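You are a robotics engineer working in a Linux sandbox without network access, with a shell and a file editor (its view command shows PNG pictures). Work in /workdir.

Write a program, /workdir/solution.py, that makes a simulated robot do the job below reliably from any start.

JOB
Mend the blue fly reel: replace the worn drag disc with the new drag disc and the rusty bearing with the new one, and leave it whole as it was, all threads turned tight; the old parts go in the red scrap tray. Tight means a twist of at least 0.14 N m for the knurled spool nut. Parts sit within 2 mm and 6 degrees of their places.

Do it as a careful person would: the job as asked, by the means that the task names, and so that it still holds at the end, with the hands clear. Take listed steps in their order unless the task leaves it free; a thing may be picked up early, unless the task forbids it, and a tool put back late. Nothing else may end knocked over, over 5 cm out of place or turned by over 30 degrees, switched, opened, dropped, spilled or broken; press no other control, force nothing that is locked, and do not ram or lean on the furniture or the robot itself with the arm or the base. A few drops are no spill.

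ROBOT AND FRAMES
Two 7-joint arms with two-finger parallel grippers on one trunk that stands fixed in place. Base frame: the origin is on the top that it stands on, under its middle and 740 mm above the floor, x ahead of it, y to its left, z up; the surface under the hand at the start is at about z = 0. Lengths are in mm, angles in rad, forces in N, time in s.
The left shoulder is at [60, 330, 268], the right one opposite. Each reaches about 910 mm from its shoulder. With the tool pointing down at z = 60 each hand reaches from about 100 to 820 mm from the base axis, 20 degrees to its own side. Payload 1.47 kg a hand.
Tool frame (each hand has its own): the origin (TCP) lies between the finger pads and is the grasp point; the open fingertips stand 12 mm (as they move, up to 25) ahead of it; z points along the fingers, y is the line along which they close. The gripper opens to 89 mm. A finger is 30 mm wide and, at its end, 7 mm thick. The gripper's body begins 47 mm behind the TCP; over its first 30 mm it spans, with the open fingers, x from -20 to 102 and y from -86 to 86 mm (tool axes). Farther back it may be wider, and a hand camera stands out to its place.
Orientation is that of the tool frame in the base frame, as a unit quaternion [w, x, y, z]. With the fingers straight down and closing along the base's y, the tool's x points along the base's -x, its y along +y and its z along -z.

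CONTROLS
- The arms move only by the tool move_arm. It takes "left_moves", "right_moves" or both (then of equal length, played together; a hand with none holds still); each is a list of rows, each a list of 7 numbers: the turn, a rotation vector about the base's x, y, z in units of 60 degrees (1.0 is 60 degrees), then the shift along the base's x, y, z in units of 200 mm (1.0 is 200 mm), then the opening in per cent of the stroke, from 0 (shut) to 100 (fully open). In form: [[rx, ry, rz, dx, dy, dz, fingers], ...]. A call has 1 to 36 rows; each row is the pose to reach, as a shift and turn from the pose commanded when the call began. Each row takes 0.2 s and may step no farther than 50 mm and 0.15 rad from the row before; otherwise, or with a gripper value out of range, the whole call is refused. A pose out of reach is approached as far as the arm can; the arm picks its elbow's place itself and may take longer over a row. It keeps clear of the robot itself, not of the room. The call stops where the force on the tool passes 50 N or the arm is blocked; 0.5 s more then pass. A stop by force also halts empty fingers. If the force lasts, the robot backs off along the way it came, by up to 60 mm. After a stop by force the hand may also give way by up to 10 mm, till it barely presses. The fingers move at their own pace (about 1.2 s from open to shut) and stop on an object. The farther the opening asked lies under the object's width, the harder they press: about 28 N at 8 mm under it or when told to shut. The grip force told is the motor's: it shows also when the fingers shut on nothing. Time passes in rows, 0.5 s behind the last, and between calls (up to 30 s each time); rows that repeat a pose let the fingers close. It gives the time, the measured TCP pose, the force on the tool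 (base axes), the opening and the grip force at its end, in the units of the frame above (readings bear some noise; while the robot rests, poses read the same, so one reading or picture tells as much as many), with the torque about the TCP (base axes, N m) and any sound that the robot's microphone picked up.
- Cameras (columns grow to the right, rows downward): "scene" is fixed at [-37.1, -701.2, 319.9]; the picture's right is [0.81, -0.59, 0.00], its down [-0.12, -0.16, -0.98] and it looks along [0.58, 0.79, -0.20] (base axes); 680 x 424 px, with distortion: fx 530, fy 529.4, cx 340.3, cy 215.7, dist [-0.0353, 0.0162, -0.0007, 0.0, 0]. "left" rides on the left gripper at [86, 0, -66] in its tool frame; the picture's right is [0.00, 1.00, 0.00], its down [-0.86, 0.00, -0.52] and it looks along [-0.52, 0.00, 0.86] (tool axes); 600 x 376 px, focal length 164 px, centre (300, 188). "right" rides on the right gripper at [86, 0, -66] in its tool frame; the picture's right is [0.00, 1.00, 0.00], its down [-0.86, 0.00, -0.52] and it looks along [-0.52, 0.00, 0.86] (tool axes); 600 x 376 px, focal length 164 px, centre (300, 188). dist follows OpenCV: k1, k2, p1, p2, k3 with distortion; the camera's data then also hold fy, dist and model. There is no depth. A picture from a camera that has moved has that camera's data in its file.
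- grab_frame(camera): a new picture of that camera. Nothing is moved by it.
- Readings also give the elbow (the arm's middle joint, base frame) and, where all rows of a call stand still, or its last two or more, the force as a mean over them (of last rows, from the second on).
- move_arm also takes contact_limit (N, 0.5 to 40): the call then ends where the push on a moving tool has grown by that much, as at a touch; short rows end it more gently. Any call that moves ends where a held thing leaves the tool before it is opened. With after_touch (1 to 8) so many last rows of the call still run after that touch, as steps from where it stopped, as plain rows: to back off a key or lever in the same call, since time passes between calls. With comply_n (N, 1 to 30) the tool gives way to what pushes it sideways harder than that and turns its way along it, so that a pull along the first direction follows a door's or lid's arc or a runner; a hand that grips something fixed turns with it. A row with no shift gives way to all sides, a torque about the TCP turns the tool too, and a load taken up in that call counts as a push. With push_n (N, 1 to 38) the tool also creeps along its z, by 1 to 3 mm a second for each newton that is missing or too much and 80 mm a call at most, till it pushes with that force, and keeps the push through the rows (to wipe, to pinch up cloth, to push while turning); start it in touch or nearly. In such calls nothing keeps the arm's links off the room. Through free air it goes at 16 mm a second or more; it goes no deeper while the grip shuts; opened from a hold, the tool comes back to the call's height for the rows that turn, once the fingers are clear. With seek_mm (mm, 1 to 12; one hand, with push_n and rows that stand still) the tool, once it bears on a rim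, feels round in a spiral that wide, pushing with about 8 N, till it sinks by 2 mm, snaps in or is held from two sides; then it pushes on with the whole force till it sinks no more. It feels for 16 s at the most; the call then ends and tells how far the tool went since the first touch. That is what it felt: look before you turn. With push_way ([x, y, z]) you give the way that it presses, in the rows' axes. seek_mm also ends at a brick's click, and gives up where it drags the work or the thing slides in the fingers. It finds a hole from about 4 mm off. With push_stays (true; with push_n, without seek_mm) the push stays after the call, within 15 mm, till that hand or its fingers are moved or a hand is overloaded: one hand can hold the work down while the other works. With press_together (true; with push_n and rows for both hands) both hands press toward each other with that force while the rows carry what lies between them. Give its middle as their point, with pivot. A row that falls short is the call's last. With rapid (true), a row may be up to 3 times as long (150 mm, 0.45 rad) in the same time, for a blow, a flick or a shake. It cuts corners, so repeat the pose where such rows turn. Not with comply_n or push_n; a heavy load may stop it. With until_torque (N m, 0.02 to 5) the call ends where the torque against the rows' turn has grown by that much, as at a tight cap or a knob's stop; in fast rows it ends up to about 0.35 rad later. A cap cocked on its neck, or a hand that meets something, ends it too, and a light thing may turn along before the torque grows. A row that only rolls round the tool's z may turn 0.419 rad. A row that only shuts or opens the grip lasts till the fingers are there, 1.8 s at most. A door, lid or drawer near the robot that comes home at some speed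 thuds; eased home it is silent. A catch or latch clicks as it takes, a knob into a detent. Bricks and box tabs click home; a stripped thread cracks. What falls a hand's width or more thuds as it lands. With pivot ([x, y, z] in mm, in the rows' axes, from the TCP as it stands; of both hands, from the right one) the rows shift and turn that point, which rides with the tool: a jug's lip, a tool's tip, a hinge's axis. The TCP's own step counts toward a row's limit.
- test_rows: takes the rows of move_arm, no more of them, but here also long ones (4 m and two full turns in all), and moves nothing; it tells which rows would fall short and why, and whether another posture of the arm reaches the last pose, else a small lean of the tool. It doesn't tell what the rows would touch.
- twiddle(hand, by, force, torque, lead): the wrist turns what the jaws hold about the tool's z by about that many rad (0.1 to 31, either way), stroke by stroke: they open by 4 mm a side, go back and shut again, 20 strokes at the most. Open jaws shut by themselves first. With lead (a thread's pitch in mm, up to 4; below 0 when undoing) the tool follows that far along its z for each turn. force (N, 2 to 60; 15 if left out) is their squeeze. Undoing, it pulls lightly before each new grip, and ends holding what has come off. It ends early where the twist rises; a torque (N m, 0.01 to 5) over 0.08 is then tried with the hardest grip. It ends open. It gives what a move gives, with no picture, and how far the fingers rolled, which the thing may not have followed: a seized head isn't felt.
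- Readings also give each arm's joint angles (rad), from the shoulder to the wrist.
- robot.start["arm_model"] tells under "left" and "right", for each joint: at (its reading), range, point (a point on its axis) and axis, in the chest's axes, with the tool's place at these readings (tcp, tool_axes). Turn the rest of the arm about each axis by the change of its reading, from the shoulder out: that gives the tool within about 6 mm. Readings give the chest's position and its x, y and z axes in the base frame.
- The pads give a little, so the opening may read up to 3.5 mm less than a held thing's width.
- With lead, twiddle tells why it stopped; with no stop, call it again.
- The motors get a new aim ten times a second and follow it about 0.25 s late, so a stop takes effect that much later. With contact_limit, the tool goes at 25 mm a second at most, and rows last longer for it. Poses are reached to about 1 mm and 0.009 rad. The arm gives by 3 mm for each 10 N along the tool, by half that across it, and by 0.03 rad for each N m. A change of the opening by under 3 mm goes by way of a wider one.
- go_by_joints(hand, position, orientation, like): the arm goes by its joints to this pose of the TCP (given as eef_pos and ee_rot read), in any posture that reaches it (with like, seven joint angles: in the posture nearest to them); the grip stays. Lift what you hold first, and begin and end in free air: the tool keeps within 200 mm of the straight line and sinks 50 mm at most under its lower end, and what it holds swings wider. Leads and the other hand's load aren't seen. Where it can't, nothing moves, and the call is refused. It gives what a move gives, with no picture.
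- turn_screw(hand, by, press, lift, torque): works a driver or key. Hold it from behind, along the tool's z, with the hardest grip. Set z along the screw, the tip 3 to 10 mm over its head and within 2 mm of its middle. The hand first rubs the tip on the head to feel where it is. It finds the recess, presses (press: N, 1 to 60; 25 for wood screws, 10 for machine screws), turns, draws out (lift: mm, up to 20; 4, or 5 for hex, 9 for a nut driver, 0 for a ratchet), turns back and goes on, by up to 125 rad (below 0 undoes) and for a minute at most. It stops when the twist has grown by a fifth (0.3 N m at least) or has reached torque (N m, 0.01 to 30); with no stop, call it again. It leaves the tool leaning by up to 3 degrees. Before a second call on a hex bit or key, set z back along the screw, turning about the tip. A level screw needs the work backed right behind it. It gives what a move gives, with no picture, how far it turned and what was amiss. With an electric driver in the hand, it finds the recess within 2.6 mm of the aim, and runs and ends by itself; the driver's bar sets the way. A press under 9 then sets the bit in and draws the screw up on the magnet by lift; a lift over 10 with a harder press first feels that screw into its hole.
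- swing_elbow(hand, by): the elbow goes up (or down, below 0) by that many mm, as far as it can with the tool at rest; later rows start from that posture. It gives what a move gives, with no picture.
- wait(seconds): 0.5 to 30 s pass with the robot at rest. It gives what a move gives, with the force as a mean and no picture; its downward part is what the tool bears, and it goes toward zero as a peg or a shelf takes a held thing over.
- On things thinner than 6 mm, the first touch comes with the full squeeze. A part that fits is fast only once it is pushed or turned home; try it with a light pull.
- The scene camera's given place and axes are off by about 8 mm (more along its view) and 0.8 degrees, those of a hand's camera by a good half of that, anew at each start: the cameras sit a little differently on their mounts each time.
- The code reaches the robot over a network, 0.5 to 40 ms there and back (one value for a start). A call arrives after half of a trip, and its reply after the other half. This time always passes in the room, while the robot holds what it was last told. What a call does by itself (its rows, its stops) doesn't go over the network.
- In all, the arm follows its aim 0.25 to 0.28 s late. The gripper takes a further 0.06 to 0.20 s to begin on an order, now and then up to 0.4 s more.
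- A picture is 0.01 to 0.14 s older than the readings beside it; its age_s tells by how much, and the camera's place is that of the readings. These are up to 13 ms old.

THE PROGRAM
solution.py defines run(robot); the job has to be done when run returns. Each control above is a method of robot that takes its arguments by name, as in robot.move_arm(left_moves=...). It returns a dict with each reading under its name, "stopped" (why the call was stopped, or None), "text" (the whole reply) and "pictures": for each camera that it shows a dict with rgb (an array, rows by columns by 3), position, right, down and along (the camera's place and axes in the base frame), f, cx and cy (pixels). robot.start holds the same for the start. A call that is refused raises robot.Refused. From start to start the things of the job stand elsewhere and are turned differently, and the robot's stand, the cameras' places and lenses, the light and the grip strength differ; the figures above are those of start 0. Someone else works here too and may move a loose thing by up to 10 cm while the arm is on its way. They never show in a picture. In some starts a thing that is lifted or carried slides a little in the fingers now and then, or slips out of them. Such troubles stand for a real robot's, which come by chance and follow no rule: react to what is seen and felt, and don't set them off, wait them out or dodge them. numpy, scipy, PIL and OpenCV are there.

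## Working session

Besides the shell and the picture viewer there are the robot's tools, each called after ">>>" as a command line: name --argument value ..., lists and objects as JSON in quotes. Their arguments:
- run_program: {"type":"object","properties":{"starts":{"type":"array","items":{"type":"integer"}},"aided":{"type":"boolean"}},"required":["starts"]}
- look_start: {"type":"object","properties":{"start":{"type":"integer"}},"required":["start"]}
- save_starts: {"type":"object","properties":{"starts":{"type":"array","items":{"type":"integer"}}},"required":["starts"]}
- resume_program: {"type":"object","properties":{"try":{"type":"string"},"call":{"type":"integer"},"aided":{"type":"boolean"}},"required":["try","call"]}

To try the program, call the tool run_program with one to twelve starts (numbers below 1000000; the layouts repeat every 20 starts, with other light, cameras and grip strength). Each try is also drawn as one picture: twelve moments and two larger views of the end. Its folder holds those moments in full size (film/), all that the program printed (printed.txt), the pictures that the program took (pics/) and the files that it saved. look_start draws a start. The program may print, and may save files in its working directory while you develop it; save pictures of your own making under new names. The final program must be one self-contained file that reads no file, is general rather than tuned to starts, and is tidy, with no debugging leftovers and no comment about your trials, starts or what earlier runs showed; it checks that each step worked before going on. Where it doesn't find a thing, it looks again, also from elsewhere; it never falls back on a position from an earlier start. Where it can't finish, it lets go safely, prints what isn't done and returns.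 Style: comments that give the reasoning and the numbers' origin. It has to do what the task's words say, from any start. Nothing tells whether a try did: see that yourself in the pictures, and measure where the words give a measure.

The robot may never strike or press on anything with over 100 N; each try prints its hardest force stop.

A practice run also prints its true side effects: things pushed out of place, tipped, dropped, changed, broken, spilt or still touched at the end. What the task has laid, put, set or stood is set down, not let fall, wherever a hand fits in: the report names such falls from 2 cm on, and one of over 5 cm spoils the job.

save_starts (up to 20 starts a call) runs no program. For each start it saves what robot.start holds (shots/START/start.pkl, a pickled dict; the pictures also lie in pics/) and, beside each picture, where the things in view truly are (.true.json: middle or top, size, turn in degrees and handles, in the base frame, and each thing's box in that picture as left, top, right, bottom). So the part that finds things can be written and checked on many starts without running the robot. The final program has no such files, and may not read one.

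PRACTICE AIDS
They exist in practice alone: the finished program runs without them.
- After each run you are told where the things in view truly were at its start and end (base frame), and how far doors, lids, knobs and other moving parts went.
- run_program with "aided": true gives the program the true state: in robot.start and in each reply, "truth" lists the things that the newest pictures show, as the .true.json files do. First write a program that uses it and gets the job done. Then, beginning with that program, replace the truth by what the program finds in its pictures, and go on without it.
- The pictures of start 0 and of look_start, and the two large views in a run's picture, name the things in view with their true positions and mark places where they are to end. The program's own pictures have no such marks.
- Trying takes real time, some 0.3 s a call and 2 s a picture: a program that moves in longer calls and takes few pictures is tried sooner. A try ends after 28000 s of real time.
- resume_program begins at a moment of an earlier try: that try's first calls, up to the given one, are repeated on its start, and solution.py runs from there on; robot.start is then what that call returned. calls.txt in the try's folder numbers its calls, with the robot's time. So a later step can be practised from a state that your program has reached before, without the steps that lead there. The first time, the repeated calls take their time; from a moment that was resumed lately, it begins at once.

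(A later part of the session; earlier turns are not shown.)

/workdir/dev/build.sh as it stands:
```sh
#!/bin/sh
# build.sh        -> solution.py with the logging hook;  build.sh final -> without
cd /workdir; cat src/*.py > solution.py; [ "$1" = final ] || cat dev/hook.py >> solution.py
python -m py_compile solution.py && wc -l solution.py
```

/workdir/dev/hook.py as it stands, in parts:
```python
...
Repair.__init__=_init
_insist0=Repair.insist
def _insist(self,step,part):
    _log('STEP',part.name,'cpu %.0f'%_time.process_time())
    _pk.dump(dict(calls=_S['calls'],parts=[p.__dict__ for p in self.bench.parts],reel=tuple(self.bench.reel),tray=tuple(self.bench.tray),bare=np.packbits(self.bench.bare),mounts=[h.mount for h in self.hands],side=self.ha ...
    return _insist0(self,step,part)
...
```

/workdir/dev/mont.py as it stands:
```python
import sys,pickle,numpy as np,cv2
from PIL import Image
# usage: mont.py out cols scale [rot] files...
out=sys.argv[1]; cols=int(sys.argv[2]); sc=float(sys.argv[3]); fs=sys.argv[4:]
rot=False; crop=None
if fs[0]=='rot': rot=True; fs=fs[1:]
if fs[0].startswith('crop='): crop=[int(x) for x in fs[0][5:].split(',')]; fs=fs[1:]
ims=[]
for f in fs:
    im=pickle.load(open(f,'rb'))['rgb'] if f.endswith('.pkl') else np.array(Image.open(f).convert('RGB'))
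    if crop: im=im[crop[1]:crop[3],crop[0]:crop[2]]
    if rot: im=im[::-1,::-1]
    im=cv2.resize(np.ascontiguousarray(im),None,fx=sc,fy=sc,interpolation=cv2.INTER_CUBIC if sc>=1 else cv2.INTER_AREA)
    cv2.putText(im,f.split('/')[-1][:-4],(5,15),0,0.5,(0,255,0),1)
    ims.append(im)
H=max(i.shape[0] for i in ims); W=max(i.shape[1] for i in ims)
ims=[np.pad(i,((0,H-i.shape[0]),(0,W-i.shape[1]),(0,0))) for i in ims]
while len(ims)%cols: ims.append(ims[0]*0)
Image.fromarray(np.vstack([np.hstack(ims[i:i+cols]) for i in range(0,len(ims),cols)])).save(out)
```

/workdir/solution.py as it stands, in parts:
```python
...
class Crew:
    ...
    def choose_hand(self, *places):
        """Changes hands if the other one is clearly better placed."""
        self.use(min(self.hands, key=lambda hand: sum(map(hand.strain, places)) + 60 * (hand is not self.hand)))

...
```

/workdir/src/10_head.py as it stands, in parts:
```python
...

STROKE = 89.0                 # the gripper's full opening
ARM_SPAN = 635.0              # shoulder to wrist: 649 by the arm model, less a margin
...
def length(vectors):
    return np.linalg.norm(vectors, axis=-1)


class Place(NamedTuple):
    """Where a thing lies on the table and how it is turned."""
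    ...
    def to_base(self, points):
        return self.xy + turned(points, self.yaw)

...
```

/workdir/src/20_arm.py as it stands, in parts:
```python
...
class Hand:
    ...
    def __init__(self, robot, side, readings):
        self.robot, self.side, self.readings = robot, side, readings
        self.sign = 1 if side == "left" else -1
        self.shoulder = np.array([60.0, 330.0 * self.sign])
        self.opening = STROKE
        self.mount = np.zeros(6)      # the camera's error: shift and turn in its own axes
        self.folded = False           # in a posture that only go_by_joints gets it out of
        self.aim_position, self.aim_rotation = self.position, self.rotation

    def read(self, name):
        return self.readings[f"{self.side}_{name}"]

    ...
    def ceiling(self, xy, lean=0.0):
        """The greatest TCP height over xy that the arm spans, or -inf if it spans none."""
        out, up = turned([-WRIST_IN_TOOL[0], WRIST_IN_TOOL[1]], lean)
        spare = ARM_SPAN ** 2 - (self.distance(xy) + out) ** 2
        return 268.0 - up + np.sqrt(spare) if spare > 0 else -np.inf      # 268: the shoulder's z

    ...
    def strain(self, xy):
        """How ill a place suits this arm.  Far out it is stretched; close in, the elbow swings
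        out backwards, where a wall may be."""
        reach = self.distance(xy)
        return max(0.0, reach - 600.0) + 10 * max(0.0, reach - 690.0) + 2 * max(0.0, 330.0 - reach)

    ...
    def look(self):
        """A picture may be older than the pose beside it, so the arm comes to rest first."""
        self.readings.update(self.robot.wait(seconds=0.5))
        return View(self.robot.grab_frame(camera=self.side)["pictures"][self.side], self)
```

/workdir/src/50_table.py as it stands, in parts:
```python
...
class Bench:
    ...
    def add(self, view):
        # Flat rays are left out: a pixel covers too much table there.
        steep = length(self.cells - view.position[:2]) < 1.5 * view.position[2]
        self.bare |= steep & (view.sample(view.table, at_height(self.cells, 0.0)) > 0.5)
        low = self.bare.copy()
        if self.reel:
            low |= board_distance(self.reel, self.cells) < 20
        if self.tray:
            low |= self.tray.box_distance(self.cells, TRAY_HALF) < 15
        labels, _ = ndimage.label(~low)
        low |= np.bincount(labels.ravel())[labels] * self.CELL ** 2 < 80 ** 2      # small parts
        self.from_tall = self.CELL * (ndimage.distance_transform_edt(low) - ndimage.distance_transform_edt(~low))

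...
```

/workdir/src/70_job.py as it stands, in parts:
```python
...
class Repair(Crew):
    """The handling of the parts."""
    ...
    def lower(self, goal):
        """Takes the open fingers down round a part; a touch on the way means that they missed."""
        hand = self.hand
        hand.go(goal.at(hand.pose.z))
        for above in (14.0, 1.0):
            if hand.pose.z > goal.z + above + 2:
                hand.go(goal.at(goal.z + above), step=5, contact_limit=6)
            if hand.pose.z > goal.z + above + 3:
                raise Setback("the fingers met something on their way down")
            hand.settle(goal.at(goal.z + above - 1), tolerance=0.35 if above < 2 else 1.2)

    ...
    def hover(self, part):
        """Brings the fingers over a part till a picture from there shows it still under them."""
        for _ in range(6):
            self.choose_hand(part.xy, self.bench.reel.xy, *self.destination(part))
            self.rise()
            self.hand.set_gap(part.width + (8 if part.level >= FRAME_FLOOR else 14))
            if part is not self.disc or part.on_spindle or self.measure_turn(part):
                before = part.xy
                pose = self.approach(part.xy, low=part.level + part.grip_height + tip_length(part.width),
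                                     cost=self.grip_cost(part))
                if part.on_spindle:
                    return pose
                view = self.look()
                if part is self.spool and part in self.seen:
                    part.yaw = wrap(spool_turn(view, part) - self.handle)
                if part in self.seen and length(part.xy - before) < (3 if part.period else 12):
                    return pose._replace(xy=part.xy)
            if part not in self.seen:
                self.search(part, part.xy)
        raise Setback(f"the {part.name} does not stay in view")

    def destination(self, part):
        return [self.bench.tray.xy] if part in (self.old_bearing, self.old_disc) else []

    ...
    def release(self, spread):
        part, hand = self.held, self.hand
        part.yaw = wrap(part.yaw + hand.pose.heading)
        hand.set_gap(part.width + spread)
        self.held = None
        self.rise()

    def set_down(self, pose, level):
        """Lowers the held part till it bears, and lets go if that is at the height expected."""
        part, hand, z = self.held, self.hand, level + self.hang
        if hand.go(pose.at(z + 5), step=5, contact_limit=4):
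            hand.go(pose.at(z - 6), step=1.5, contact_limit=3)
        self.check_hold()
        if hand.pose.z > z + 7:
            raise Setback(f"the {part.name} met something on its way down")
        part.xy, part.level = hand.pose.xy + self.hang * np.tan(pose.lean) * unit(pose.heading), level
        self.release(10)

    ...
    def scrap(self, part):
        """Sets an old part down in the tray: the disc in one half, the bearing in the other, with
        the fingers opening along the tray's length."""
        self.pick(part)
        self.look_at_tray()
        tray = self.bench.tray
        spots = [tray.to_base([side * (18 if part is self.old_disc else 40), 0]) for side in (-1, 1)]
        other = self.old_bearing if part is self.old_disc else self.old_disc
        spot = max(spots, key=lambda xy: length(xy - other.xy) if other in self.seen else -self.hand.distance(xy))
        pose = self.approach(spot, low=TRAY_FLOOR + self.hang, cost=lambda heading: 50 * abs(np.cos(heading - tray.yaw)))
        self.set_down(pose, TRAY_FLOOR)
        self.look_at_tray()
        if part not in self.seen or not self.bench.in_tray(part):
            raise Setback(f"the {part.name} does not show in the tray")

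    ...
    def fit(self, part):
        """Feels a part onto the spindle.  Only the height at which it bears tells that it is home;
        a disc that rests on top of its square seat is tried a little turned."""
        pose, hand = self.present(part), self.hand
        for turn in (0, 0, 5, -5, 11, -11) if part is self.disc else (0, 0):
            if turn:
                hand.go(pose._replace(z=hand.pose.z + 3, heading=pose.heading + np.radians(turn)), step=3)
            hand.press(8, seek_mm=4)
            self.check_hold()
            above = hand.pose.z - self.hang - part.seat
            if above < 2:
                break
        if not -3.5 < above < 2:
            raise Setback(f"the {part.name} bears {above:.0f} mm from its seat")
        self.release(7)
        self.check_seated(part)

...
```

```bash
cd /workdir; grep -v '  \. \|  test' runs/009_start1/log.txt | cut -c1-260 | head -70; grep -n '  \. ' runs/009_start1/log.txt | sed -n '15,52p' | cut -c1-220; grep '  test' runs/009_start1/log.txt | cut -c1-260 | head -5
```

```text
[0 0]    sees new drag disc [212.0, -166.0, 0.0] e[-12.6, -0.3] | (unseen new bearing [218.0, -255.0, 4.0] t0) | tray [337.0, 302.0] e[-11.0, 1.7]
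[0 0]    sees new drag disc [228.0, -166.0, 0.0] e[2.6, -0.5] | new bearing [219.0, -255.0, 0.0] e[1.4, -0.1] | tray [354.0, 295.0] e[6.3, -4.7]
[7 12] PIC v001 find_reel 
[7 12]    sees new drag disc [235.0, -162.0, 0.0] e[10.1, 3.8] | new bearing [227.0, -256.0, 0.0] e[8.6, -0.6] | tray [359.0, 305.0]
[12 21] PIC v002 find_reel 
[12 21]    sees new drag disc [215.0, -159.0, 0.0] e[-9.7, 7.2] | new bearing [206.0, -248.0, 0.0] e[-11.7, 6.7] | tray [344.0, 304.0]
[12 21] MEASURE_REEL left
[17 29] PIC v003 measure_reel 
[17 29]    sees (unseen new drag disc [225.0, -166.0, 5.0] t0)
[21 35] PIC v004 measure_reel 
[21 35]    sees new drag disc [222.0, -166.0, 0.0] e[-2.6, -0.5]
[26 46] PIC v005 measure_reel 
[26 46]    sees new drag disc [224.0, -166.0, 0.0] e[-1.5, -0.2] | new bearing [215.0, -254.0, 0.0] e[-2.8, 0.8]
[26 46] REEL [248.03, -0.3] -0.11 mount [0.4, -0.7, -3.2] [0.48, 0.43, -0.27]
[26 46] REST left
[29 56] MEASURE_REEL right
[34 63] PIC v006 measure_reel 
[34 63]    sees new drag disc [230.0, -160.0, 0.0] e[4.8, 5.9] | new bearing [222.0, -253.0, 0.0] e[4.1, 2.2]
[38 69] PIC v007 measure_reel 
[38 69]    sees new drag disc [219.0, -166.0, 0.0] e[-6.5, -0.5]
[43 80] PIC v008 measure_reel 
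[43 80]    sees (unseen new drag disc [225.0, -166.0, 5.0] t0)
[43 80] REEL [248.35, 0.22] 0.12 mount [0.1, 4.4, 8.4] [-0.39, 0.15, 0.01]
[43 80] STEP spool nut cpu 15
[43 80] PUT_ASIDE right spool nut
[43 80] PICK right spool nut
[63 269] LAY_ASIDE right
[69 281] STEP spool cpu 15
[69 281] PUT_ASIDE right spool
[69 281] PICK right spool
[79 295] LAY_ASIDE right
[85 307] STEP rusty bearing cpu 15
[85 307] SCRAP right rusty bearing
[85 307] PICK right rusty bearing
[108 328] PIC v009 look_at_tray HELD true offset [-0.6, -0.2] dz -0.5 tilt 0 yaw -88.0
[108 328]    sees tray [349.0, 300.0] e[0.7, 0.4]
[118 344] PIC v010 look_at_tray 
[118 344]    sees spool nut [247.0, 150.0, 0.0] e[1.3, 0.2] | rusty bearing [347.0, 259.0, 4.0] e[1.1, 0.2] | tray [349.0, 297.0] e[0.6, -1.3]
[118 344] STEP clutch plate cpu 17
[118 344] PUT_ASIDE right clutch plate
[118 344] PICK right clutch plate
[131 361] LAY_ASIDE right
[137 375] STEP worn drag disc cpu 17
[137 375] SCRAP right worn drag disc
[137 375] PICK right worn drag disc
[160 400] PIC v011 look_at_tray HELD true offset [-0.3, -0.1] dz 0.3 tilt 0 yaw -45.0
[160 400]    sees spool nut [247.0, 151.0, 0.0] e[1.1, 0.6] | spool [127.0, 167.0, 0.0] e[1.5, 1.8] | rusty bearing [347.0, 259.0, 4.0] e[0.9, 0.4] | tray [349.0, 297.0] e[0.6, -0.9]
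[160 400] !! scrap Setback('the right hand cannot get to [350. 315.]')
[160 400] RECOVER right worn drag disc
[160 400] LAY_ASIDE right
[166 414] SCRAP right worn drag disc
[166 414] PICK right worn drag disc
[171 418] PIC v012 hover 
[171 418]    sees spool nut [247.0, 150.0, 0.0] e[1.2, 0.4] | rusty bearing [346.0, 259.0, 4.0] e[0.5, 0.1] | worn drag disc [320.0, 165.0, 0.0] e[0.3, 0.1]
[183 435] PIC v013 look_at_tray HELD true offset [1.1, -0.1] dz -0.5 tilt 0 yaw -30.0
[183 435]    sees rusty bearing [347.0, 260.0, 4.0] e[0.8, 1.0] | tray [349.0, 298.0] e[1.0, 0.1]
[183 435] !! scrap Setback('the right hand cannot get to [350. 316.]')
[183 435] RECOVER right worn drag disc
[183 435] LAY_ASIDE right
[189 448] SCRAP right worn drag disc
[189 448] PICK right worn drag disc
[194 451] PIC v014 hover 
[194 451]    sees spool nut [248.0, 151.0, 0.0] e[1.6, 0.7] | rusty bearing [347.0, 259.0, 4.0] e[0.5, 0.3] | worn drag disc [320.0, 165.0, 0.0] e[-0.2, 0.1] | tray [348.0, 292.0] e[0.1, -6.0]
[204 466] PIC v015 look_at_tray HELD true offset [0.2, 0.4] dz -0.5 tilt 0 yaw -30.0
[204 466]    sees rusty bearing [347.0, 260.0, 4.0] e[0.7, 0.7] | tray [348.0, 298.0] e[0.4, -0.3]
[204 466] !! scrap Setback('the right hand cannot get to [349. 316.]')
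[204 466] RECOVER right worn drag disc
[204 466] LAY_ASIDE right
[210 480] SCRAP right worn drag disc
[210 480] PICK right worn drag disc
31:[32 62]   . move_arm r right_m=3 [226.7, -37.0, 168.6] h60 F [0.0, 0.0, -0.2] g 88.8 el [30.0, -380.0, 557.0] 
34:[36 68]   . move_arm r right_m=18 [253.1, 7.0, 114.6] h180 F [-0.5, 0.3, 0.0] g 88.8 el [80.0, -308.0, 566.0] 
37:[40 75]   . move_arm r right_m=20 [250.2, 3.2, 114.9] h43 F [-0.6, 0.6, -0.4] g 88.8 el [69.0, -309.0, 566.0] 
38:[41 79]   . move_arm r right_m=15 [249.2, 0.3, 115.0] h-60 F [-0.3, -0.4, -1.0] g 88.8 el [65.0, -310.0, 567.0] 
45:[44 83]   . move_arm r right_m=1 [249.3, 0.5, 115.1] h-60 F [0.3, -0.2, 0.4] g 35.6 el [65.0, -310.0, 567.0] 
46:[46 84]   . move_arm r right_m=1 [249.3, 0.5, 115.1] h-60 F [0.6, -0.4, 0.1] g 35.6 el [65.0, -310.0, 567.0] 
47:[47 85]   . move_arm r right_m=1 [248.5, 1.0, 115.0] h-60 F [-0.4, -0.1, 0.1] g 35.6 el [65.0, -310.0, 567.0] 
48:[48 86]   . move_arm r right_m=2 contact=6 [248.4, 0.6, 106.9] h-60 F [0.7, -0.6, -0.1] g 35.6 el [68.0, -306.0, 566.0] 
49:[49 87]   . move_arm r right_m=3 contact=6 [248.8, -0.6, 95.9] h-60 F [0.7, -0.2, -0.5] g 35.6 el [70.0, -299.0, 562.0] 
50:[50 88]   . move_arm r right_m=1 [249.0, 0.2, 94.8] h-60 F [0.6, 0.8, 1.1] g 35.6 el [73.0, -301.0, 562.0] 
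51:[51 88]   . move_arm r right_m=1 [248.2, 0.7, 93.8] h-60 F [-0.4, 1.1, -0.1] g 35.6 el [70.0, -301.0, 565.0] 
52:[52 89]   . move_arm r right_m=1 [248.3, 0.6, 93.8] h-60 F [-0.3, -0.1, -0.1] g 35.6 el [70.0, -301.0, 565.0] 
53:[53 90]   . move_arm r right_m=1 [247.8, 0.3, 94.3] h-60 F [-0.3, 0.5, 0.2] g 35.6 el [71.0, -297.0, 563.0] 
54:[54 90]   . move_arm r right_m=1 [249.1, 0.0, 94.4] h-60 F [-0.3, -0.5, 0.5] g 35.6 el [71.0, -297.0, 563.0] 
55:[55 91]   . move_arm r right_m=1 [247.8, 0.3, 93.2] h-60 F [0.2, -1.0, 0.1] g 35.6 el [75.0, -299.0, 564.0] 
56:[56 92]   . move_arm r right_m=1 [247.8, 0.3, 93.4] h-60 F [0.0, 0.5, -0.1] g 35.6 el [75.0, -299.0, 564.0] 
57:[57 92]   . move_arm r right_m=1 [249.1, 0.2, 94.4] h-60 F [0.4, -0.9, 0.1] g 35.6 el [72.0, -298.0, 564.0] 
58:[58 93]   . move_arm r right_m=1 [248.1, 0.4, 94.2] h-60 F [1.1, -0.2, -1.2] g 35.6 el [72.0, -298.0, 564.0] 
59:[59 161]   . twiddle r by=-31 force=25 lead=-1.25 torque=0.5 [248.6, 0.4, 97.4] h-150 F [0.0, 0.2, 0.5] g 42.1 el [68.0, -299.0, 561.0]  fingers rolled: -17.279 strokes: 6
60:[60 236]   . twiddle r by=-31 force=25 lead=-1.25 torque=0.5 [247.0, 0.5, 99.9] h-150 F [0.6, -0.1, 0.7] g 42.1 el [66.0, -305.0, 566.0]  fingers rolled: -15.708 strokes: 6
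61:[61 267]   . twiddle r by=-31 force=25 lead=-1.25 torque=0.5 [247.9, -0.4, 105.4] h-151 F [-0.9, -0.1, 0.2] g 27.8 el [61.0, -304.0, 565.0] it has come off its thread and is still held fingers rolled: -6.283 strokes: 
62:[62 268]   . move_arm r right_m=1 [247.9, -0.4, 105.3] h-151 F [-0.7, -0.2, -0.6] g 27.8 el [62.0, -304.0, 563.0] 
63:[63 269]   . move_arm r right_m=2 contact=20 [247.7, 0.5, 118.4] h-151 F [0.3, 0.4, -0.3] g 27.8 el [56.0, -309.0, 566.0] 
65:[65 270]   . move_arm r right_m=5 [244.0, 151.3, 117.6] h-150 F [-0.5, 0.2, -0.3] g 27.8 el [137.0, -218.0, 532.0] 
66:[66 274]   . move_arm r right_m=17 contact=4 [245.1, 148.5, 33.2] h-150 F [0.2, 0.0, -1.2] g 27.8 el [162.0, -184.0, 506.0] 
67:[67 276]   . move_arm r right_m=8 contact=3 [245.3, 149.7, 26.9] h-150 F [-0.2, 0.5, 0.7] g 27.8 el [165.0, -184.0, 503.0] stopped in row 7 (right hand): the force on the tool changed by as much as was asked; the comm
68:[68 277]   . move_arm r right_m=1 [245.8, 149.5, 26.8] h-150 F [-0.1, -1.2, -0.7] g 37.9 el [165.0, -181.0, 506.0] 
69:[69 281]   . move_arm r right_m=9 contact=20 [244.9, 149.3, 116.3] h-150 F [-0.6, 0.5, 0.4] g 37.9 el [141.0, -220.0, 529.0] 
73:[70 282]   . move_arm r right_m=1 [244.7, 149.4, 116.3] h-150 F [-0.2, -1.2, 0.7] g 32.7 el [140.0, -219.0, 535.0] 
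74:[72 286]   . move_arm r right_m=18 [248.1, -1.3, 115.4] h90 F [0.7, 0.4, -0.2] g 32.7 el [57.0, -314.0, 566.0] 
75:[73 287]   . move_arm r right_m=1 [248.5, -0.2, 115.5] h90 F [1.5, -0.7, -0.6] g 32.7 el [58.0, -309.0, 567.0] 
76:[74 288]   . move_arm r right_m=4 contact=6 [249.1, 1.1, 96.9] h90 F [1.0, -0.4, 0.4] g 32.7 el [71.0, -298.0, 564.0] 
77:[75 289]   . move_arm r right_m=1 [248.9, 0.8, 96.5] h90 F [-0.6, 0.6, 0.4] g 32.7 el [71.0, -298.0, 564.0] 
78:[76 290]   . move_arm r right_m=3 contact=6 [248.6, 1.7, 83.6] h90 F [0.6, 0.7, 0.3] g 32.7 el [78.0, -291.0, 560.0] 
79:[77 291]   . move_arm r right_m=1 [248.2, 0.0, 83.1] h90 F [0.5, -0.2, 0.0] g 32.7 el [78.0, -290.0, 566.0] 
80:[78 292]   . move_arm r right_m=1 [248.2, 0.0, 83.1] h90 F [-0.1, 0.4, 0.5] g 24.7 el [78.0, -290.0, 566.0] 
81:[79 295]   . move_arm r right_m=7 contact=20 [249.3, -1.5, 145.0] h90 F [-0.7, 0.1, -1.2] g 24.7 el [43.0, -324.0, 564.0] 
83:[81 297]   . move_arm r right_m=7 [125.6, 163.4, 144.7] h60 F [0.5, 0.4, -1.3] g 24.7 el [105.0, -227.0, 544.0] 
```

```bash
cd /workdir; sed -n '/^\[108 /,/^\[118 /p' runs/009_start1/log.txt | cut -c1-200; python dev/mont.py /tmp/a.png 1 2 runs/009_start1/map.png
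```

```text
[108 328] PIC v009 look_at_tray HELD true offset [-0.6, -0.2] dz -0.5 tilt 0 yaw -88.0
[108 328]    sees tray [349.0, 300.0] e[0.7, 0.4]
[110 331]   . move_arm r right_m=9 [347.7, 260.0, 116.0] h0 F [-0.4, 0.7, -0.5] g 22.0 el [180.0, -122.0, 441.0] 
[111 335]   . move_arm r right_m=17 contact=4 [344.6, 260.9, 33.8] h0 F [-0.5, 0.3, -0.5] g 22.0 el [186.0, -107.0, 418.0] 
[112 336]   . move_arm r right_m=7 contact=3 [346.4, 261.5, 29.8] h0 F [-0.2, -0.1, 0.7] g 22.0 el [189.0, -103.0, 416.0] stopped in row 6 (right hand): the force on the tool changed by as much as was
[113 338]   . move_arm r right_m=1 [346.4, 261.5, 29.7] h0 F [-0.3, -0.2, -1.0] g 32.0 el [188.0, -104.0, 412.0] 
[114 341]   . move_arm r right_m=9 contact=20 [345.5, 260.3, 114.8] h0 F [0.0, -0.3, 0.2] g 32.0 el [177.0, -122.0, 444.0] 
[116 343]   . move_arm r right_m=3 [298.7, 298.3, 170.0] h-0 F [-0.4, 0.1, 0.1] g 32.0 el [159.0, -105.0, 436.0] 
[118 344] PIC v010 look_at_tray 
```

View /workdir/runs/009_start1/film.png

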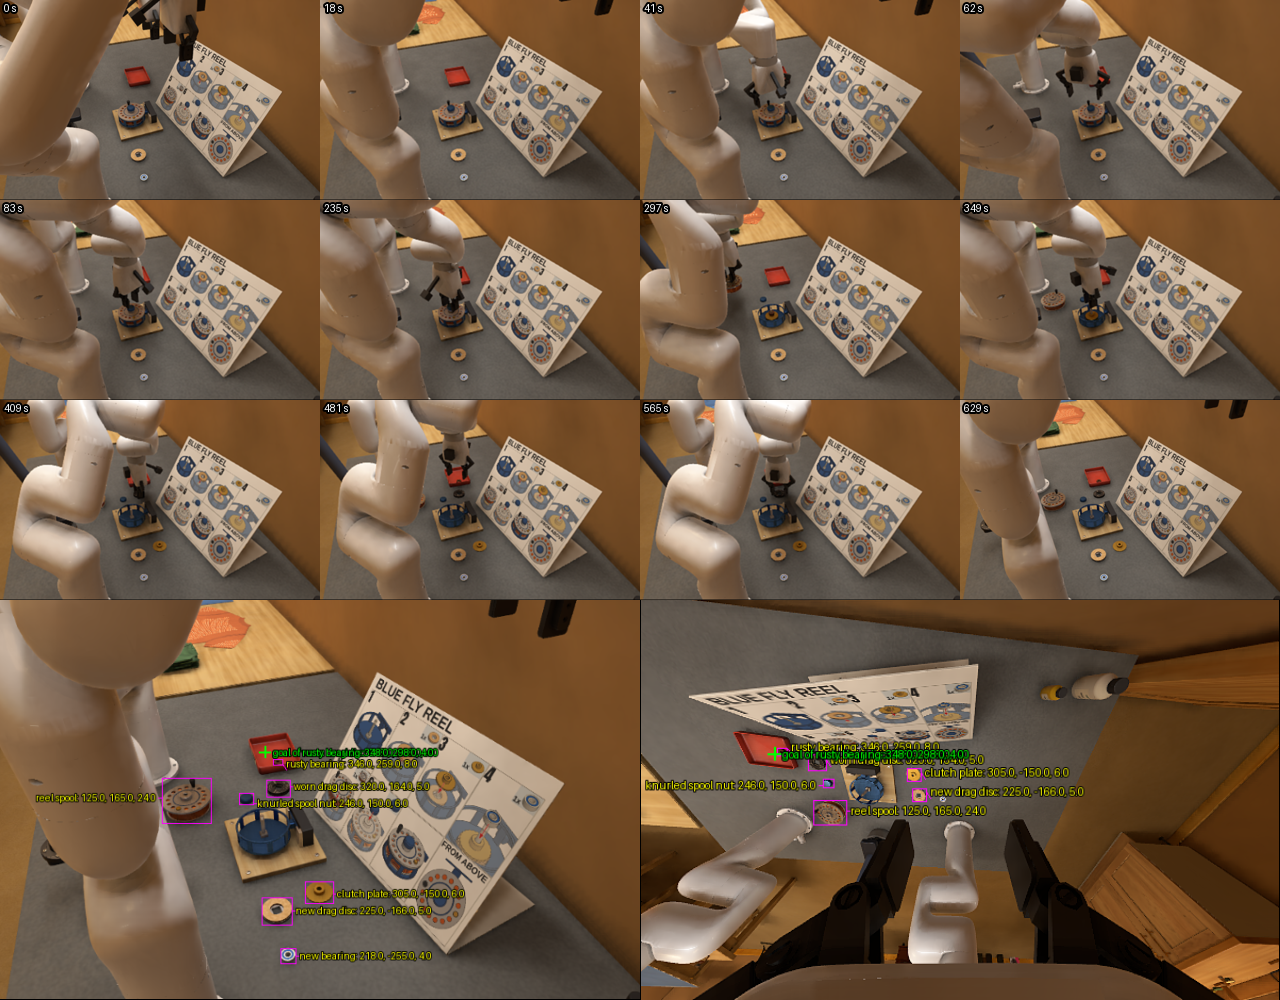

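View /tmp/a.png

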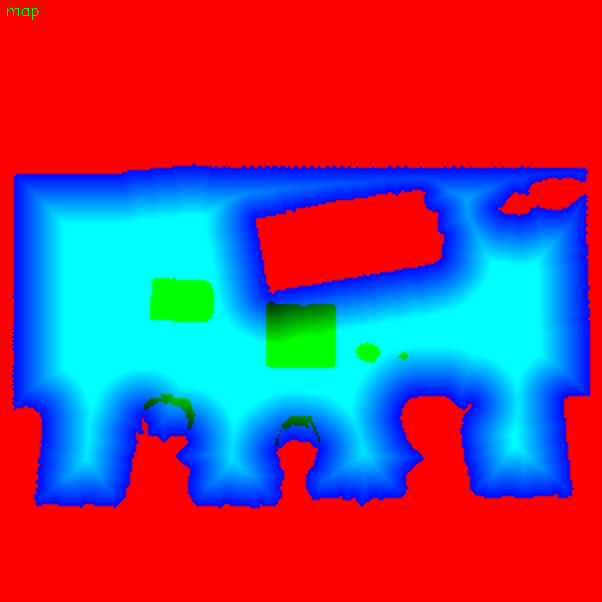

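```bash
cd /workdir; python - <<'E'
def rep(f,a,b):
    s=open(f).read(); assert a in s,(f,a); open(f,'w').write(s.replace(a,b))
rep('src/70_job.py','''        return [self.bench.tray.xy] if part in (self.old_bearing, self.old_disc) else []''','''        old = part in (self.old_bearing, self.old_disc)
        return self.bench.tray.to_base([(-40, 0), (40, 0)]) if old else [self.bench.reel.xy]''')
rep('src/70_job.py',"self.choose_hand(part.xy, self.bench.reel.xy, *self.destination(part))","self.choose_hand(part.xy, *self.destination(part))")
rep('src/70_job.py',"(18 if part is self.old_disc else 40)","(17 if part is self.old_disc else 34)")
rep('src/70_job.py',"        self.release(10)","        self.release(7)")
rep('src/70_job.py',"tolerance=0.35 if above < 2 else 1.2","tolerance=0.6 if above < 2 else 1.5")
rep('src/20_arm.py',"tolerance=0.35","tolerance=0.5")
rep('src/20_arm.py',"10 * max(0.0, reach - 690.0)","10 * max(0.0, reach - 670.0)")
rep('src/50_table.py','''        self.from_tall = self.CELL * (''','''        for y in (-SHOULDER[1], SHOULDER[1]):     # the robot's own grey feet can pass for table
            low &= (length(self.cells - (SHOULDER[0], y)) > 75) & (length(self.cells) > 55)
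        self.from_tall = self.CELL * (''')
rep('src/10_head.py',"STROKE = 89.0 ","SHOULDER = (60.0, 330.0, 268.0)     # the left one\nSTROKE = 89.0 ")
rep('src/20_arm.py',"np.array([60.0, 330.0 * self.sign])","np.array([SHOULDER[0], SHOULDER[1] * self.sign])")
rep('src/20_arm.py',"return 268.0 - up + np.sqrt(spare) if spare > 0 else -np.inf      # 268: the shoulder's z","return SHOULDER[2] - up + np.sqrt(spare) if spare > 0 else -np.inf")
rep('dev/hook.py',"_pk.dump(dict(calls=_S['calls'],","_pk.dump(dict(step=[(s.__name__ if 0 else i) for i,(_,s,p) in enumerate(_steps0(self)) if s==step and p is part][0],calls=_S['calls'],")
rep('dev/hook.py',"_insist0=Repair.insist","_insist0=Repair.insist; _steps0=Repair.steps")
E
cat > dev/rep.py <<'E'
def rep(f,a,b):
    f='/workdir/'+f; s=open(f).read(); assert a in s,(f,a); open(f,'w').write(s.replace(a,b))
def between(f,a,b,new):
    f='/workdir/'+f; s=open(f).read(); i=s.index(a); j=s.index(b,i) if b else len(s); open(f,'w').write(s[:i]+new+s[j:])
E
cat > dev/resume.sh <<'E'
#!/bin/sh
# resume.sh runs/xxx/stateNNNN.pkl  -> solution.py that starts from that saved state (resume_program at call NNNN)
cd /workdir; dev/build.sh
cat >> solution.py <<EOF
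import base64 as _b64
_ST=_pk.loads(_b64.b64decode("$(base64 -w0 $1)"))
def _survey(self):
    b=self.bench
    for p,d in zip(b.parts,_ST['parts']):
        for k in ('on_spindle','xy','level','yaw'): setattr(p,k,d[k])
    b.reel=Place(*_ST['reel']); b.tray=Place(*_ST['tray']); b.bare=np.unpackbits(_ST['bare'])[:b.bare.size].reshape(b.bare.shape)>0
    for h,m in zip(self.hands,_ST['mounts']):
        h.mount=m; h.opening=h.gap
        if h.side==_ST['side']: self.hand=h
    self.handle=_ST['handle']; self.nut_threaded=_ST['nut']; self.look()
Repair.survey=_survey
Repair.steps=lambda s:_steps0(s)[_ST['step']:]
_run1=run
def run(robot):
    robot.start.update(robot.wait(seconds=0.5)); robot.start['pictures']={}; _S['calls']=_ST['calls']+1
    _run1(robot)
EOF
E
cat > dev/lg <<'E'
#!/bin/sh
# brief log of a run
grep -v '  \. \|  test\|sees\|PIC .*[a-z] $\|\] PICK\|\] PUT_ASIDE\|\] LAY_ASIDE\|\] FIT\|\] PRESENT\|\] MEASURE_\|\] SCRAP\|CHECK_SEATED\|SCREW_ON' $1/log.txt | cut -c1-${2:-250}
E
chmod +x dev/resume.sh dev/lg; dev/build.sh; tail -3 runs/009_start1/calls.txt; tail -2 runs/009_start1/log.txt | cut -c1-100
```

```text
1287 solution.py
320 622.8 s test_rows
321 627.3 s move_arm
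322 629.4 s move_arm
[322 629]   . move_arm r right_m=8 [477.8, -294.2, 497.4] h5 F [0.0, 0.6, 0.0] g 59.8 el [102.0, -32
[322 629] END cpu 31
```

>>> run_program --starts '[1,3,9,15]' --aided true

```text
start 1: the program ran to its end; ended at 1147 s after 572 calls; force stops 0; side effects: none; picture: runs/010_start1/film.png
truly, at the start (base frame, mm): new drag disc middle [225.0, -166.0, 5.0], turned -175.0 degrees; new bearing middle [218.0, -255.0, 4.0], turned -37.0 degrees; reel spool middle [248.0, 0.0, 52.0], turned -90.0 degrees; knurled spool nut middle [248.0, 0.0, 72.0], turned -90.0 degrees; red scrap tray top [348.0, 300.0, 4.0], turned -93.0 degrees; reel leaflet middle [499.0, -112.0, 133.0], turned -80.0 degrees; scrap tray middle [348.0, 300.0, 11.0], turned -93.0 degrees
truly, at the end (base frame, mm): new drag disc middle [248.0, 0.0, 30.0], turned -180.0 degrees; clutch plate middle [248.0, 0.0, 40.0], turned -90.0 degrees; new bearing middle [248.0, 0.0, 49.0], turned -30.0 degrees; reel spool middle [248.0, 0.0, 52.0], turned -89.0 degrees; knurled spool nut middle [248.0, 0.0, 72.0], turned 8.0 degrees; worn drag disc middle [348.0, 283.0, 9.0], turned 0.0 degrees; rusty bearing middle [352.0, 332.0, 8.0], turned -75.0 degrees; red scrap tray top [348.0, 300.0, 4.0], turned -93.0 degrees
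Trying again: the left hand was held up on its way.
Trying again: the new bearing bears -11 mm from its seat.
Trying again: the new bearing bears -9 mm from its seat.
Trying again: the new bearing bears -7 mm from its seat.
Trying again: the new bearing bears -10 mm from its seat.
Trying again: the new bearing bears -11 mm from its seat.
Trying again: the right hand was held up on its way.
The reel is mended and the old parts are in the tray.

start 3: the program ran to its end; ended at 1080 s after 727 calls; force stops 0; side effects: none; picture: runs/010_start3/film.png
truly, at the start (base frame, mm): new drag disc middle [19.0, -103.0, 5.0], turned -53.0 degrees; new bearing middle [57.0, -206.0, 4.0], turned -110.0 degrees; reel spool middle [148.0, 0.0, 52.0], turned -90.0 degrees; knurled spool nut middle [148.0, 0.0, 72.0], turned -90.0 degrees; red scrap tray top [248.0, 300.0, 4.0], turned -93.0 degrees; reel leaflet middle [416.0, -17.0, 133.0], turned -100.0 degrees; scrap tray middle [248.0, 300.0, 11.0], turned -93.0 degrees; reel oil bottle middle [478.0, -520.0, 48.0], turned -90.0 degrees
truly, at the end (base frame, mm): new drag disc middle [148.0, 0.0, 30.0], turned 0.0 degrees; clutch plate middle [148.0, 0.0, 40.0], turned -90.0 degrees; new bearing middle [148.0, 0.0, 49.0], turned -96.0 degrees; reel spool middle [148.0, 0.0, 52.0], turned -87.0 degrees; knurled spool nut middle [148.0, 0.0, 72.0], turned 39.0 degrees; worn drag disc middle [250.0, 316.0, 9.0], turned -135.0 degrees; rusty bearing middle [248.0, 267.0, 8.0], turned -30.0 degrees; red scrap tray top [248.0, 300.0, 4.0], turned -93.0 degrees
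Trying again: the fingers did not close on the new bearing.
Trying again: the left hand cannot get to [  53. -206.].
Trying again: the left hand cannot get to [  53. -206.].
Trying again: the fingers did not close on the new bearing.
Trying again: the left hand cannot get to [  53. -206.].
Trying again: the fingers did not close on the new bearing.
The reel is mended and the old parts are in the tray.

start 9: the program ran to its end; ended at 823 s after 301 calls; force stops 0; side effects: none; picture: runs/010_start9/film.png
truly, at the start (base frame, mm): new drag disc middle [536.0, -93.0, 5.0], turned -89.0 degrees; new bearing middle [735.0, -30.0, 4.0], turned -24.0 degrees; reel spool middle [500.0, 48.0, 52.0], turned 0.0 degrees; knurled spool nut middle [500.0, 48.0, 72.0], turned 0.0 degrees; red scrap tray top [200.0, 148.0, 4.0], turned -3.0 degrees; reel leaflet middle [425.0, 336.0, 133.0], turned 2.0 degrees; scrap tray middle [200.0, 148.0, 11.0], turned -3.0 degrees
truly, at the end (base frame, mm): new drag disc middle [500.0, 48.0, 30.0], turned -90.0 degrees; new bearing middle [500.0, 48.0, 49.0], turned -22.0 degrees; reel spool middle [500.0, 48.0, 52.0], turned -3.0 degrees; knurled spool nut middle [500.0, 48.0, 72.0], turned -136.0 degrees; worn drag disc middle [218.0, 147.0, 9.0], turned -120.0 degrees; rusty bearing middle [165.0, 152.0, 8.0], turned 90.0 degrees; red scrap tray top [200.0, 148.0, 4.0], turned -3.0 degrees; reel leaflet middle [425.0, 336.0, 133.0], turned 2.0 degrees
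The reel is mended and the old parts are in the tray.

start 15: the program ran to its end; ended at 846 s after 326 calls; force stops 0; side effects: none; picture: runs/010_start15/film.png
truly, at the start (base frame, mm): new drag disc middle [420.0, -309.0, 5.0], turned -50.0 degrees; new bearing middle [450.0, -232.0, 4.0], turned 90.0 degrees; reel spool middle [298.0, -100.0, 52.0], turned -90.0 degrees; knurled spool nut middle [298.0, -100.0, 72.0], turned -90.0 degrees; red scrap tray top [398.0, 200.0, 4.0], turned -93.0 degrees; scrap tray middle [398.0, 200.0, 11.0], turned -93.0 degrees; reel leaflet middle [596.0, -151.0, 133.0], turned -88.0 degrees
truly, at the end (base frame, mm): new drag disc middle [298.0, -100.0, 30.0], turned 0.0 degrees; clutch plate middle [298.0, -100.0, 40.0], turned -90.0 degrees; new bearing middle [298.0, -100.0, 49.0], turned 88.0 degrees; reel spool middle [298.0, -100.0, 52.0], turned -90.0 degrees; knurled spool nut middle [298.0, -100.0, 72.0], turned 28.0 degrees; worn drag disc middle [397.0, 182.0, 9.0], turned -15.0 degrees; rusty bearing middle [402.0, 232.0, 8.0], turned -75.0 degrees; red scrap tray top [398.0, 200.0, 4.0], turned -93.0 degrees
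Trying again: the fingers did not close on the new bearing.
The reel is mended and the old parts are in the tray.
```

```bash
cd /workdir; for r in runs/01[0-3]*; do echo == $r; dev/lg $r | head -60; done
```

```text
== runs/010_start1
[26 45] REEL [248.11, -0.37] -0.05 mount [0.4, -0.8, -3.1] [0.43, 0.44, -0.36]
[26 45] REST left
[43 79] REEL [248.52, 0.35] -0.6 mount [1.1, 4.8, 8.5] [-0.27, -0.28, 0.59]
[43 79] STEP spool nut cpu 14
[63 276] STEP spool cpu 14
[79 302] STEP rusty bearing cpu 14
[79 302] REST right
[101 332] PIC v009 look_at_tray HELD true offset [0.3, 0.3] dz 0.5 tilt 0 yaw -90.0
[111 346] STEP clutch plate cpu 16
[127 375] STEP worn drag disc cpu 16
[143 394] !! scrap Setback('the left hand was held up on its way')
[143 394] RECOVER left worn drag disc
[166 434] PIC v012 look_at_tray HELD true offset [0.9, -0.2] dz -0.5 tilt 0 yaw -134.0
[176 453] STEP new drag disc cpu 21
[181 461] TURN True 4.6 true 5.0
[197 482] PIC v016 present HELD true offset [0.9, 0.2] dz 0.0 tilt 0 yaw -180.0
[205 504] SEATED new drag disc likeness 0.95 [('new drag ', [248.0, 0.0], [25.0, 34.0], 180.0, 0)]
[205 504] STEP clutch plate cpu 24
[219 524] PIC v019 present HELD true offset [1.0, -0.5] dz -0.5 tilt 0 yaw -90.0
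[227 543] SEATED clutch plate likeness 0.80 [('new drag ', [248.0, 0.0], [25.0, 34.0], 180.0, 0), ('clutch pl', [248.0, 0.0], [34.0, 45.0], -90.0, 0)]
[227 543] STEP new bearing cpu 26
[242 564] PIC v022 present HELD true offset [-0.6, 0.0] dz -0.3 tilt 0 yaw -37.0
[250 585] !! fit Setback('the new bearing bears -11 mm from its seat')
[250 585] RECOVER left new bearing
[277 622] PIC v024 present HELD true offset [-0.4, -0.2] dz -0.3 tilt 0 yaw -29.0
[285 646] !! fit Setback('the new bearing bears -9 mm from its seat')
[285 646] RECOVER left new bearing
[308 680] PIC v026 present HELD true offset [0.2, -0.0] dz 0.3 tilt 0 yaw -30.0
[310 690] !! fit Setback('the new bearing bears -7 mm from its seat')
[310 690] RECOVER left new bearing
[333 724] PIC v028 present HELD true offset [-0.6, 0.6] dz -0.2 tilt 0 yaw -30.0
[345 741] !! fit Setback('the new bearing bears -10 mm from its seat')
[345 741] RECOVER left new bearing
[368 774] PIC v030 present HELD true offset [0.4, 0.3] dz -0.3 tilt 0 yaw -30.0
[380 798] !! fit Setback('the new bearing bears -11 mm from its seat')
[380 798] RECOVER left new bearing
[406 833] PIC v032 present HELD true offset [1.3, 0.6] dz -0.4 tilt 1 yaw -30.0
[418 852] SEATED new bearing likeness 0.36 [('new drag ', [248.0, 0.0], [25.0, 34.0], -180.0, 0), ('clutch pl', [248.0, 0.0], [34.0, 45.0], -90.0, 0), ('new beari', [248.0, 0.0], [45.0, 52.0], -30.0, 0)]
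[418 852] STEP spool cpu 34
[418 852] REST left
[426 866] !! pick Setback('the right hand was held up on its way')
[426 866] !! present Setback('the right hand was held up on its way')
[426 866] !! fit Setback('the right hand was held up on its way')
[426 866] RECOVER right spool
[426 866] SEARCH right spool [142.0, 165.0]
[525 923] PIC v041 present HELD true offset [-1.3, 0.3] dz -0.3 tilt 0 yaw -89.0
[542 944] SEATED spool likeness 0.83 [('new drag ', [248.0, 0.0], [25.0, 34.0], -180.0, 0), ('clutch pl', [248.0, 0.0], [34.0, 45.0], -90.0, 0), ('new beari', [248.0, 0.0], [45.0, 52.0], -30.0, 0), ('reel spoo', [248.0, 0.0], [28.0, 76.0], -89.0, 0)]
[542 944] STEP spool nut cpu 43
[558 964] PIC v044 present HELD true offset [-0.1, -0.2] dz -0.1 tilt 1 yaw 15.0
[569 1140] SEATED spool nut likeness 0.99 [('new drag ', [248.0, 0.0], [25.0, 34.0], -180.0, 0), ('clutch pl', [248.0, 0.0], [34.0, 45.0], -90.0, 0), ('new beari', [248.0, 0.0], [45.0, 52.0], -30.0, 0), ('reel spoo', [248.0, 0.0], [28.0, 76.0], -89.0
[569 1140] REST right
[572 1147] END cpu 44
== runs/010_start15
[25 44] REEL [298.29, -100.27] 0.02 mount [1.6, 1.7, -4.8] [-0.04, -0.04, 0.26]
[25 44] REST left
[41 75] REEL [298.49, -99.71] 0.38 mount [-0.3, 2.3, 11.7] [-0.08, 0.74, -0.59]
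[41 75] STEP spool nut cpu 13
[59 275] STEP spool cpu 13
[74 300] STEP rusty bearing cpu 13
[74 300] REST right
[89 323] PIC v009 look_at_tray HELD true offset [0.2, -0.5] dz 0.4 tilt 0 yaw -90.0
[99 338] STEP clutch plate cpu 16
[123 373] STEP worn drag disc cpu 16
[136 390] PIC v011 look_at_tray HELD true offset [-0.9, -0.2] dz 0.5 tilt 0 yaw -90.0
[146 407] STEP new drag disc cpu 19
[146 407] REST left
[153 418] TURN True 40.2 true 40.0
[168 442] PIC v015 present HELD true offset [1.5, 0.1] dz 0.0 tilt 0 yaw -1.0
[179 470] SEATED new drag disc likeness 0.77 [('new drag ', [298.0, -100.0], [25.0, 34.0], 0.0, 0)]
[179 470] STEP clutch plate cpu 22
[179 470] REST right
[200 503] PIC v018 present HELD true offset [0.4, -0.4] dz -0.2 tilt 0 yaw -90.0
[214 525] SEATED clutch plate likeness 0.86 [('new drag ', [298.0, -100.0], [25.0, 34.0], 0.0, 0), ('clutch pl', [298.0, -100.0], [34.0, 45.0], -90.0, 0)]
[214 525] STEP new bearing cpu 25
[214 525] REST left
[229 554] !! pick Setback('the fingers did not close on the new bearing')
[229 554] !! present Setback('the fingers did not close on the new bearing')
[229 554] !! fit Setback('the fingers did not close on the new bearing')
[229 554] RECOVER right new bearing
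[230 558] SEARCH right new bearing [450.0, -232.0]
[250 590] PIC v023 present HELD true offset [-0.3, -0.4] dz -0.5 tilt 0 yaw 88.0
[263 610] SEATED new bearing likeness 0.75 [('new drag ', [298.0, -100.0], [25.0, 34.0], 0.0, 0), ('clutch pl', [298.0, -100.0], [34.0, 45.0], -90.0, 0), ('new beari', [298.0, -100.0], [45.0, 52.0], 88.0, 0)]
[263 610] STEP spool cpu 29
[280 633] PIC v026 present HELD true offset [-0.0, 0.3] dz -0.1 tilt 0 yaw -90.0
[296 657] SEATED spool likeness 0.91 [('new drag ', [298.0, -100.0], [25.0, 34.0], 0.0, 0), ('clutch pl', [298.0, -100.0], [34.0, 45.0], -90.0, 0), ('new beari', [298.0, -100.0], [45.0, 52.0], 88.0, 0), ('reel spoo', [298.0, -100.0], [28.0, 76.0], -9
[296 657] STEP spool nut cpu 30
[310 676] PIC v029 present HELD true offset [-0.7, -0.5] dz -0.3 tilt 0 yaw 30.0
[324 842] SEATED spool nut likeness 0.81 [('new drag ', [298.0, -100.0], [25.0, 34.0], 0.0, 0), ('clutch pl', [298.0, -100.0], [34.0, 45.0], -90.0, 0), ('new beari', [298.0, -100.0], [45.0, 52.0], 88.0, 0), ('reel spoo', [298.0, -100.0], [28.0, 76.0]
[324 842] REST right
[326 846] END cpu 32
== runs/010_start3
[28 51] REEL [147.34, -0.09] -0.41 mount [-5.7, 1.8, 4.3] [0.03, 0.26, 0.76]
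[28 51] REST left
[48 94] REEL [147.98, -0.49] -0.6 mount [0.7, -1.0, -1.7] [0.03, -1.13, 0.41]
[48 94] STEP spool nut cpu 13
[71 323] STEP spool cpu 13
[88 352] STEP rusty bearing cpu 13
[103 371] PIC v009 look_at_tray HELD true offset [0.1, -0.9] dz -0.2 tilt 0 yaw -90.0
[113 387] STEP clutch plate cpu 16
[129 414] STEP worn drag disc cpu 16
[151 437] PIC v011 look_at_tray HELD true offset [1.2, -0.2] dz 0.3 tilt 0 yaw -75.0
[161 454] STEP new drag disc cpu 19
[161 454] REST right
[170 473] TURN True 37.7 true 37.0
[191 501] PIC v015 present HELD true offset [0.1, 0.6] dz -0.8 tilt 0 yaw -1.0
[205 531] SEATED new drag disc likeness 0.94 [('new drag ', [148.0, 0.0], [25.0, 34.0], 0.0, 0)]
[205 531] STEP clutch plate cpu 23
[205 531] REST left
[224 562] PIC v018 present HELD true offset [0.5, 0.2] dz 0.3 tilt 0 yaw -90.0
[232 579] SEATED clutch plate likeness 0.79 [('new drag ', [148.0, 0.0], [25.0, 34.0], 1.0, 0), ('clutch pl', [148.0, 0.0], [34.0, 45.0], -90.0, 0)]
[232 579] STEP new bearing cpu 25
[247 597] !! pick Setback('the fingers did not close on the new bearing')
[247 597] !! present Setback('the fingers did not close on the new bearing')
[247 597] !! fit Setback('the fingers did not close on the new bearing')
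[247 597] RECOVER right new bearing
[248 601] SEARCH right new bearing [155.0, 145.0]
[252 605] REST right
[284 615] !! pick Setback('the left hand cannot get to [  53. -206.]')
[284 615] !! present Setback('the left hand cannot get to [  53. -206.]')
[284 615] !! fit Setback('the left hand cannot get to [  53. -206.]')
[284 615] RECOVER left new bearing
[284 615] SEARCH left new bearing [53.0, -206.0]
[344 627] REST left
[352 640] SEARCH right new bearing [155.0, 154.0]
[356 645] REST right
[388 655] !! pick Setback('the left hand cannot get to [  53. -206.]')
[388 655] !! present Setback('the left hand cannot get to [  53. -206.]')
[388 655] !! fit Setback('the left hand cannot get to [  53. -206.]')
[388 655] RECOVER left new bearing
[388 655] SEARCH left new bearing [53.0, -206.0]
[448 668] REST left
[462 690] !! pick Setback('the fingers did not close on the new bearing')
[462 690] !! present Setback('the fingers did not close on the new bearing')
[462 690] !! fit Setback('the fingers did not close on the new bearing')
[462 690] RECOVER right new bearing
[463 694] SEARCH right new bearing [152.0, 151.0]
[468 702] REST right
[500 712] !! pick Setback('the left hand cannot get to [  53. -206.]')
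[500 712] !! present Setback('the left hand cannot get to [  53. -206.]')
[500 712] !! fit Setback('the left hand cannot get to [  53. -206.]')
[500 712] RECOVER left new bearing
[500 712] SEARCH left new bearing [53.0, -206.0]
[560 725] REST left
[575 749] !! pick Setback('the fingers did not close on the new bearing')
[575 749] !! present Setback('the fingers did not close on the new bearing')
[575 749] !! fit Setback('the fingers did not close on the new bearing')
[575 749] RECOVER right new bearing
[576 753] SEARCH right new bearing [151.0, 149.0]
[581 760] REST right
[624 803] PIC v032 present HELD true offset [-0.7, -0.2] dz -0.8 tilt 0 yaw -96.0
[641 825] SEATED new bearing likeness 0.81 [('new drag ', [148.0, 0.0], [25.0, 34.0], 0.0, 0), ('clutch pl', [148.0, 0.0], [34.0, 45.0], -90.0, 0), ('new beari', [148.0, 0.0], [45.0, 52.0], -97.0, 0)]
== runs/010_start9
[25 44] REEL [499.52, 48.51] 90.15 mount [5.5, -3.9, -4.1] [0.26, 0.08, -0.22]
[25 44] REST left
[41 72] REEL [499.66, 47.91] 89.7 mount [-8.4, 0.9, 4.6] [0.1, -0.27, 0.38]
[41 72] STEP spool nut cpu 13
[59 271] STEP spool cpu 13
[75 298] STEP rusty bearing cpu 13
[93 316] PIC v009 look_at_tray HELD true offset [0.4, 0.2] dz 0.3 tilt 0 yaw 0.0
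[103 335] STEP clutch plate cpu 16
[122 364] STEP worn drag disc cpu 16
[139 384] PIC v011 look_at_tray HELD true offset [0.9, -0.2] dz -0.2 tilt 0 yaw 0.0
[150 404] STEP new drag disc cpu 18
[155 411] TURN True -88.9 true 1.0
[170 431] PIC v015 present HELD true offset [0.4, -0.3] dz 0.0 tilt 0 yaw -90.0
[179 463] SEATED new drag disc likeness 0.95 [('new drag ', [500.0, 48.0], [25.0, 34.0], -91.0, 0)]
[179 463] STEP clutch plate cpu 22
[196 486] PIC v018 present HELD true offset [-0.1, -0.1] dz -0.7 tilt 0 yaw 0.0
[204 505] SEATED clutch plate likeness 0.81 [('new drag ', [500.0, 48.0], [25.0, 34.0], -90.0, 0), ('clutch pl', [500.0, 48.0], [34.0, 45.0], 0.0, 0)]
[204 505] STEP new bearing cpu 24
[236 557] PIC v022 present HELD true offset [-0.7, 0.3] dz 0.5 tilt 0 yaw -24.0
[249 579] SEATED new bearing likeness 0.73 [('new drag ', [500.0, 48.0], [25.0, 34.0], -90.0, 0), ('clutch pl', [500.0, 48.0], [34.0, 45.0], 0.0, 0), ('new beari', [500.0, 48.0], [45.0, 52.0], -22.0, 0)]
[249 579] STEP spool cpu 27
[265 601] PIC v025 present HELD true offset [0.6, -0.3] dz -1.6 tilt 0 yaw -3.0
[273 618] SEATED spool likeness 0.91 [('new drag ', [500.0, 48.0], [25.0, 34.0], -90.0, 0), ('new beari', [500.0, 48.0], [45.0, 52.0], -22.0, 0), ('reel spoo', [500.0, 48.0], [28.0, 76.0], -3.0, 0)]
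[273 618] STEP spool nut cpu 28
[288 644] PIC v028 present HELD true offset [-0.7, 0.0] dz -0.3 tilt 0 yaw -120.0
[299 818] SEATED spool nut likeness 0.87 [('new drag ', [500.0, 48.0], [25.0, 34.0], -90.0, 0), ('new beari', [500.0, 48.0], [45.0, 52.0], -22.0, 0), ('reel spoo', [500.0, 48.0], [28.0, 76.0], -3.0, 0), ('knurled s', [500.0, 48.0], [66.0, 78.0], -136
[299 818] REST right
[301 823] END cpu 29
```

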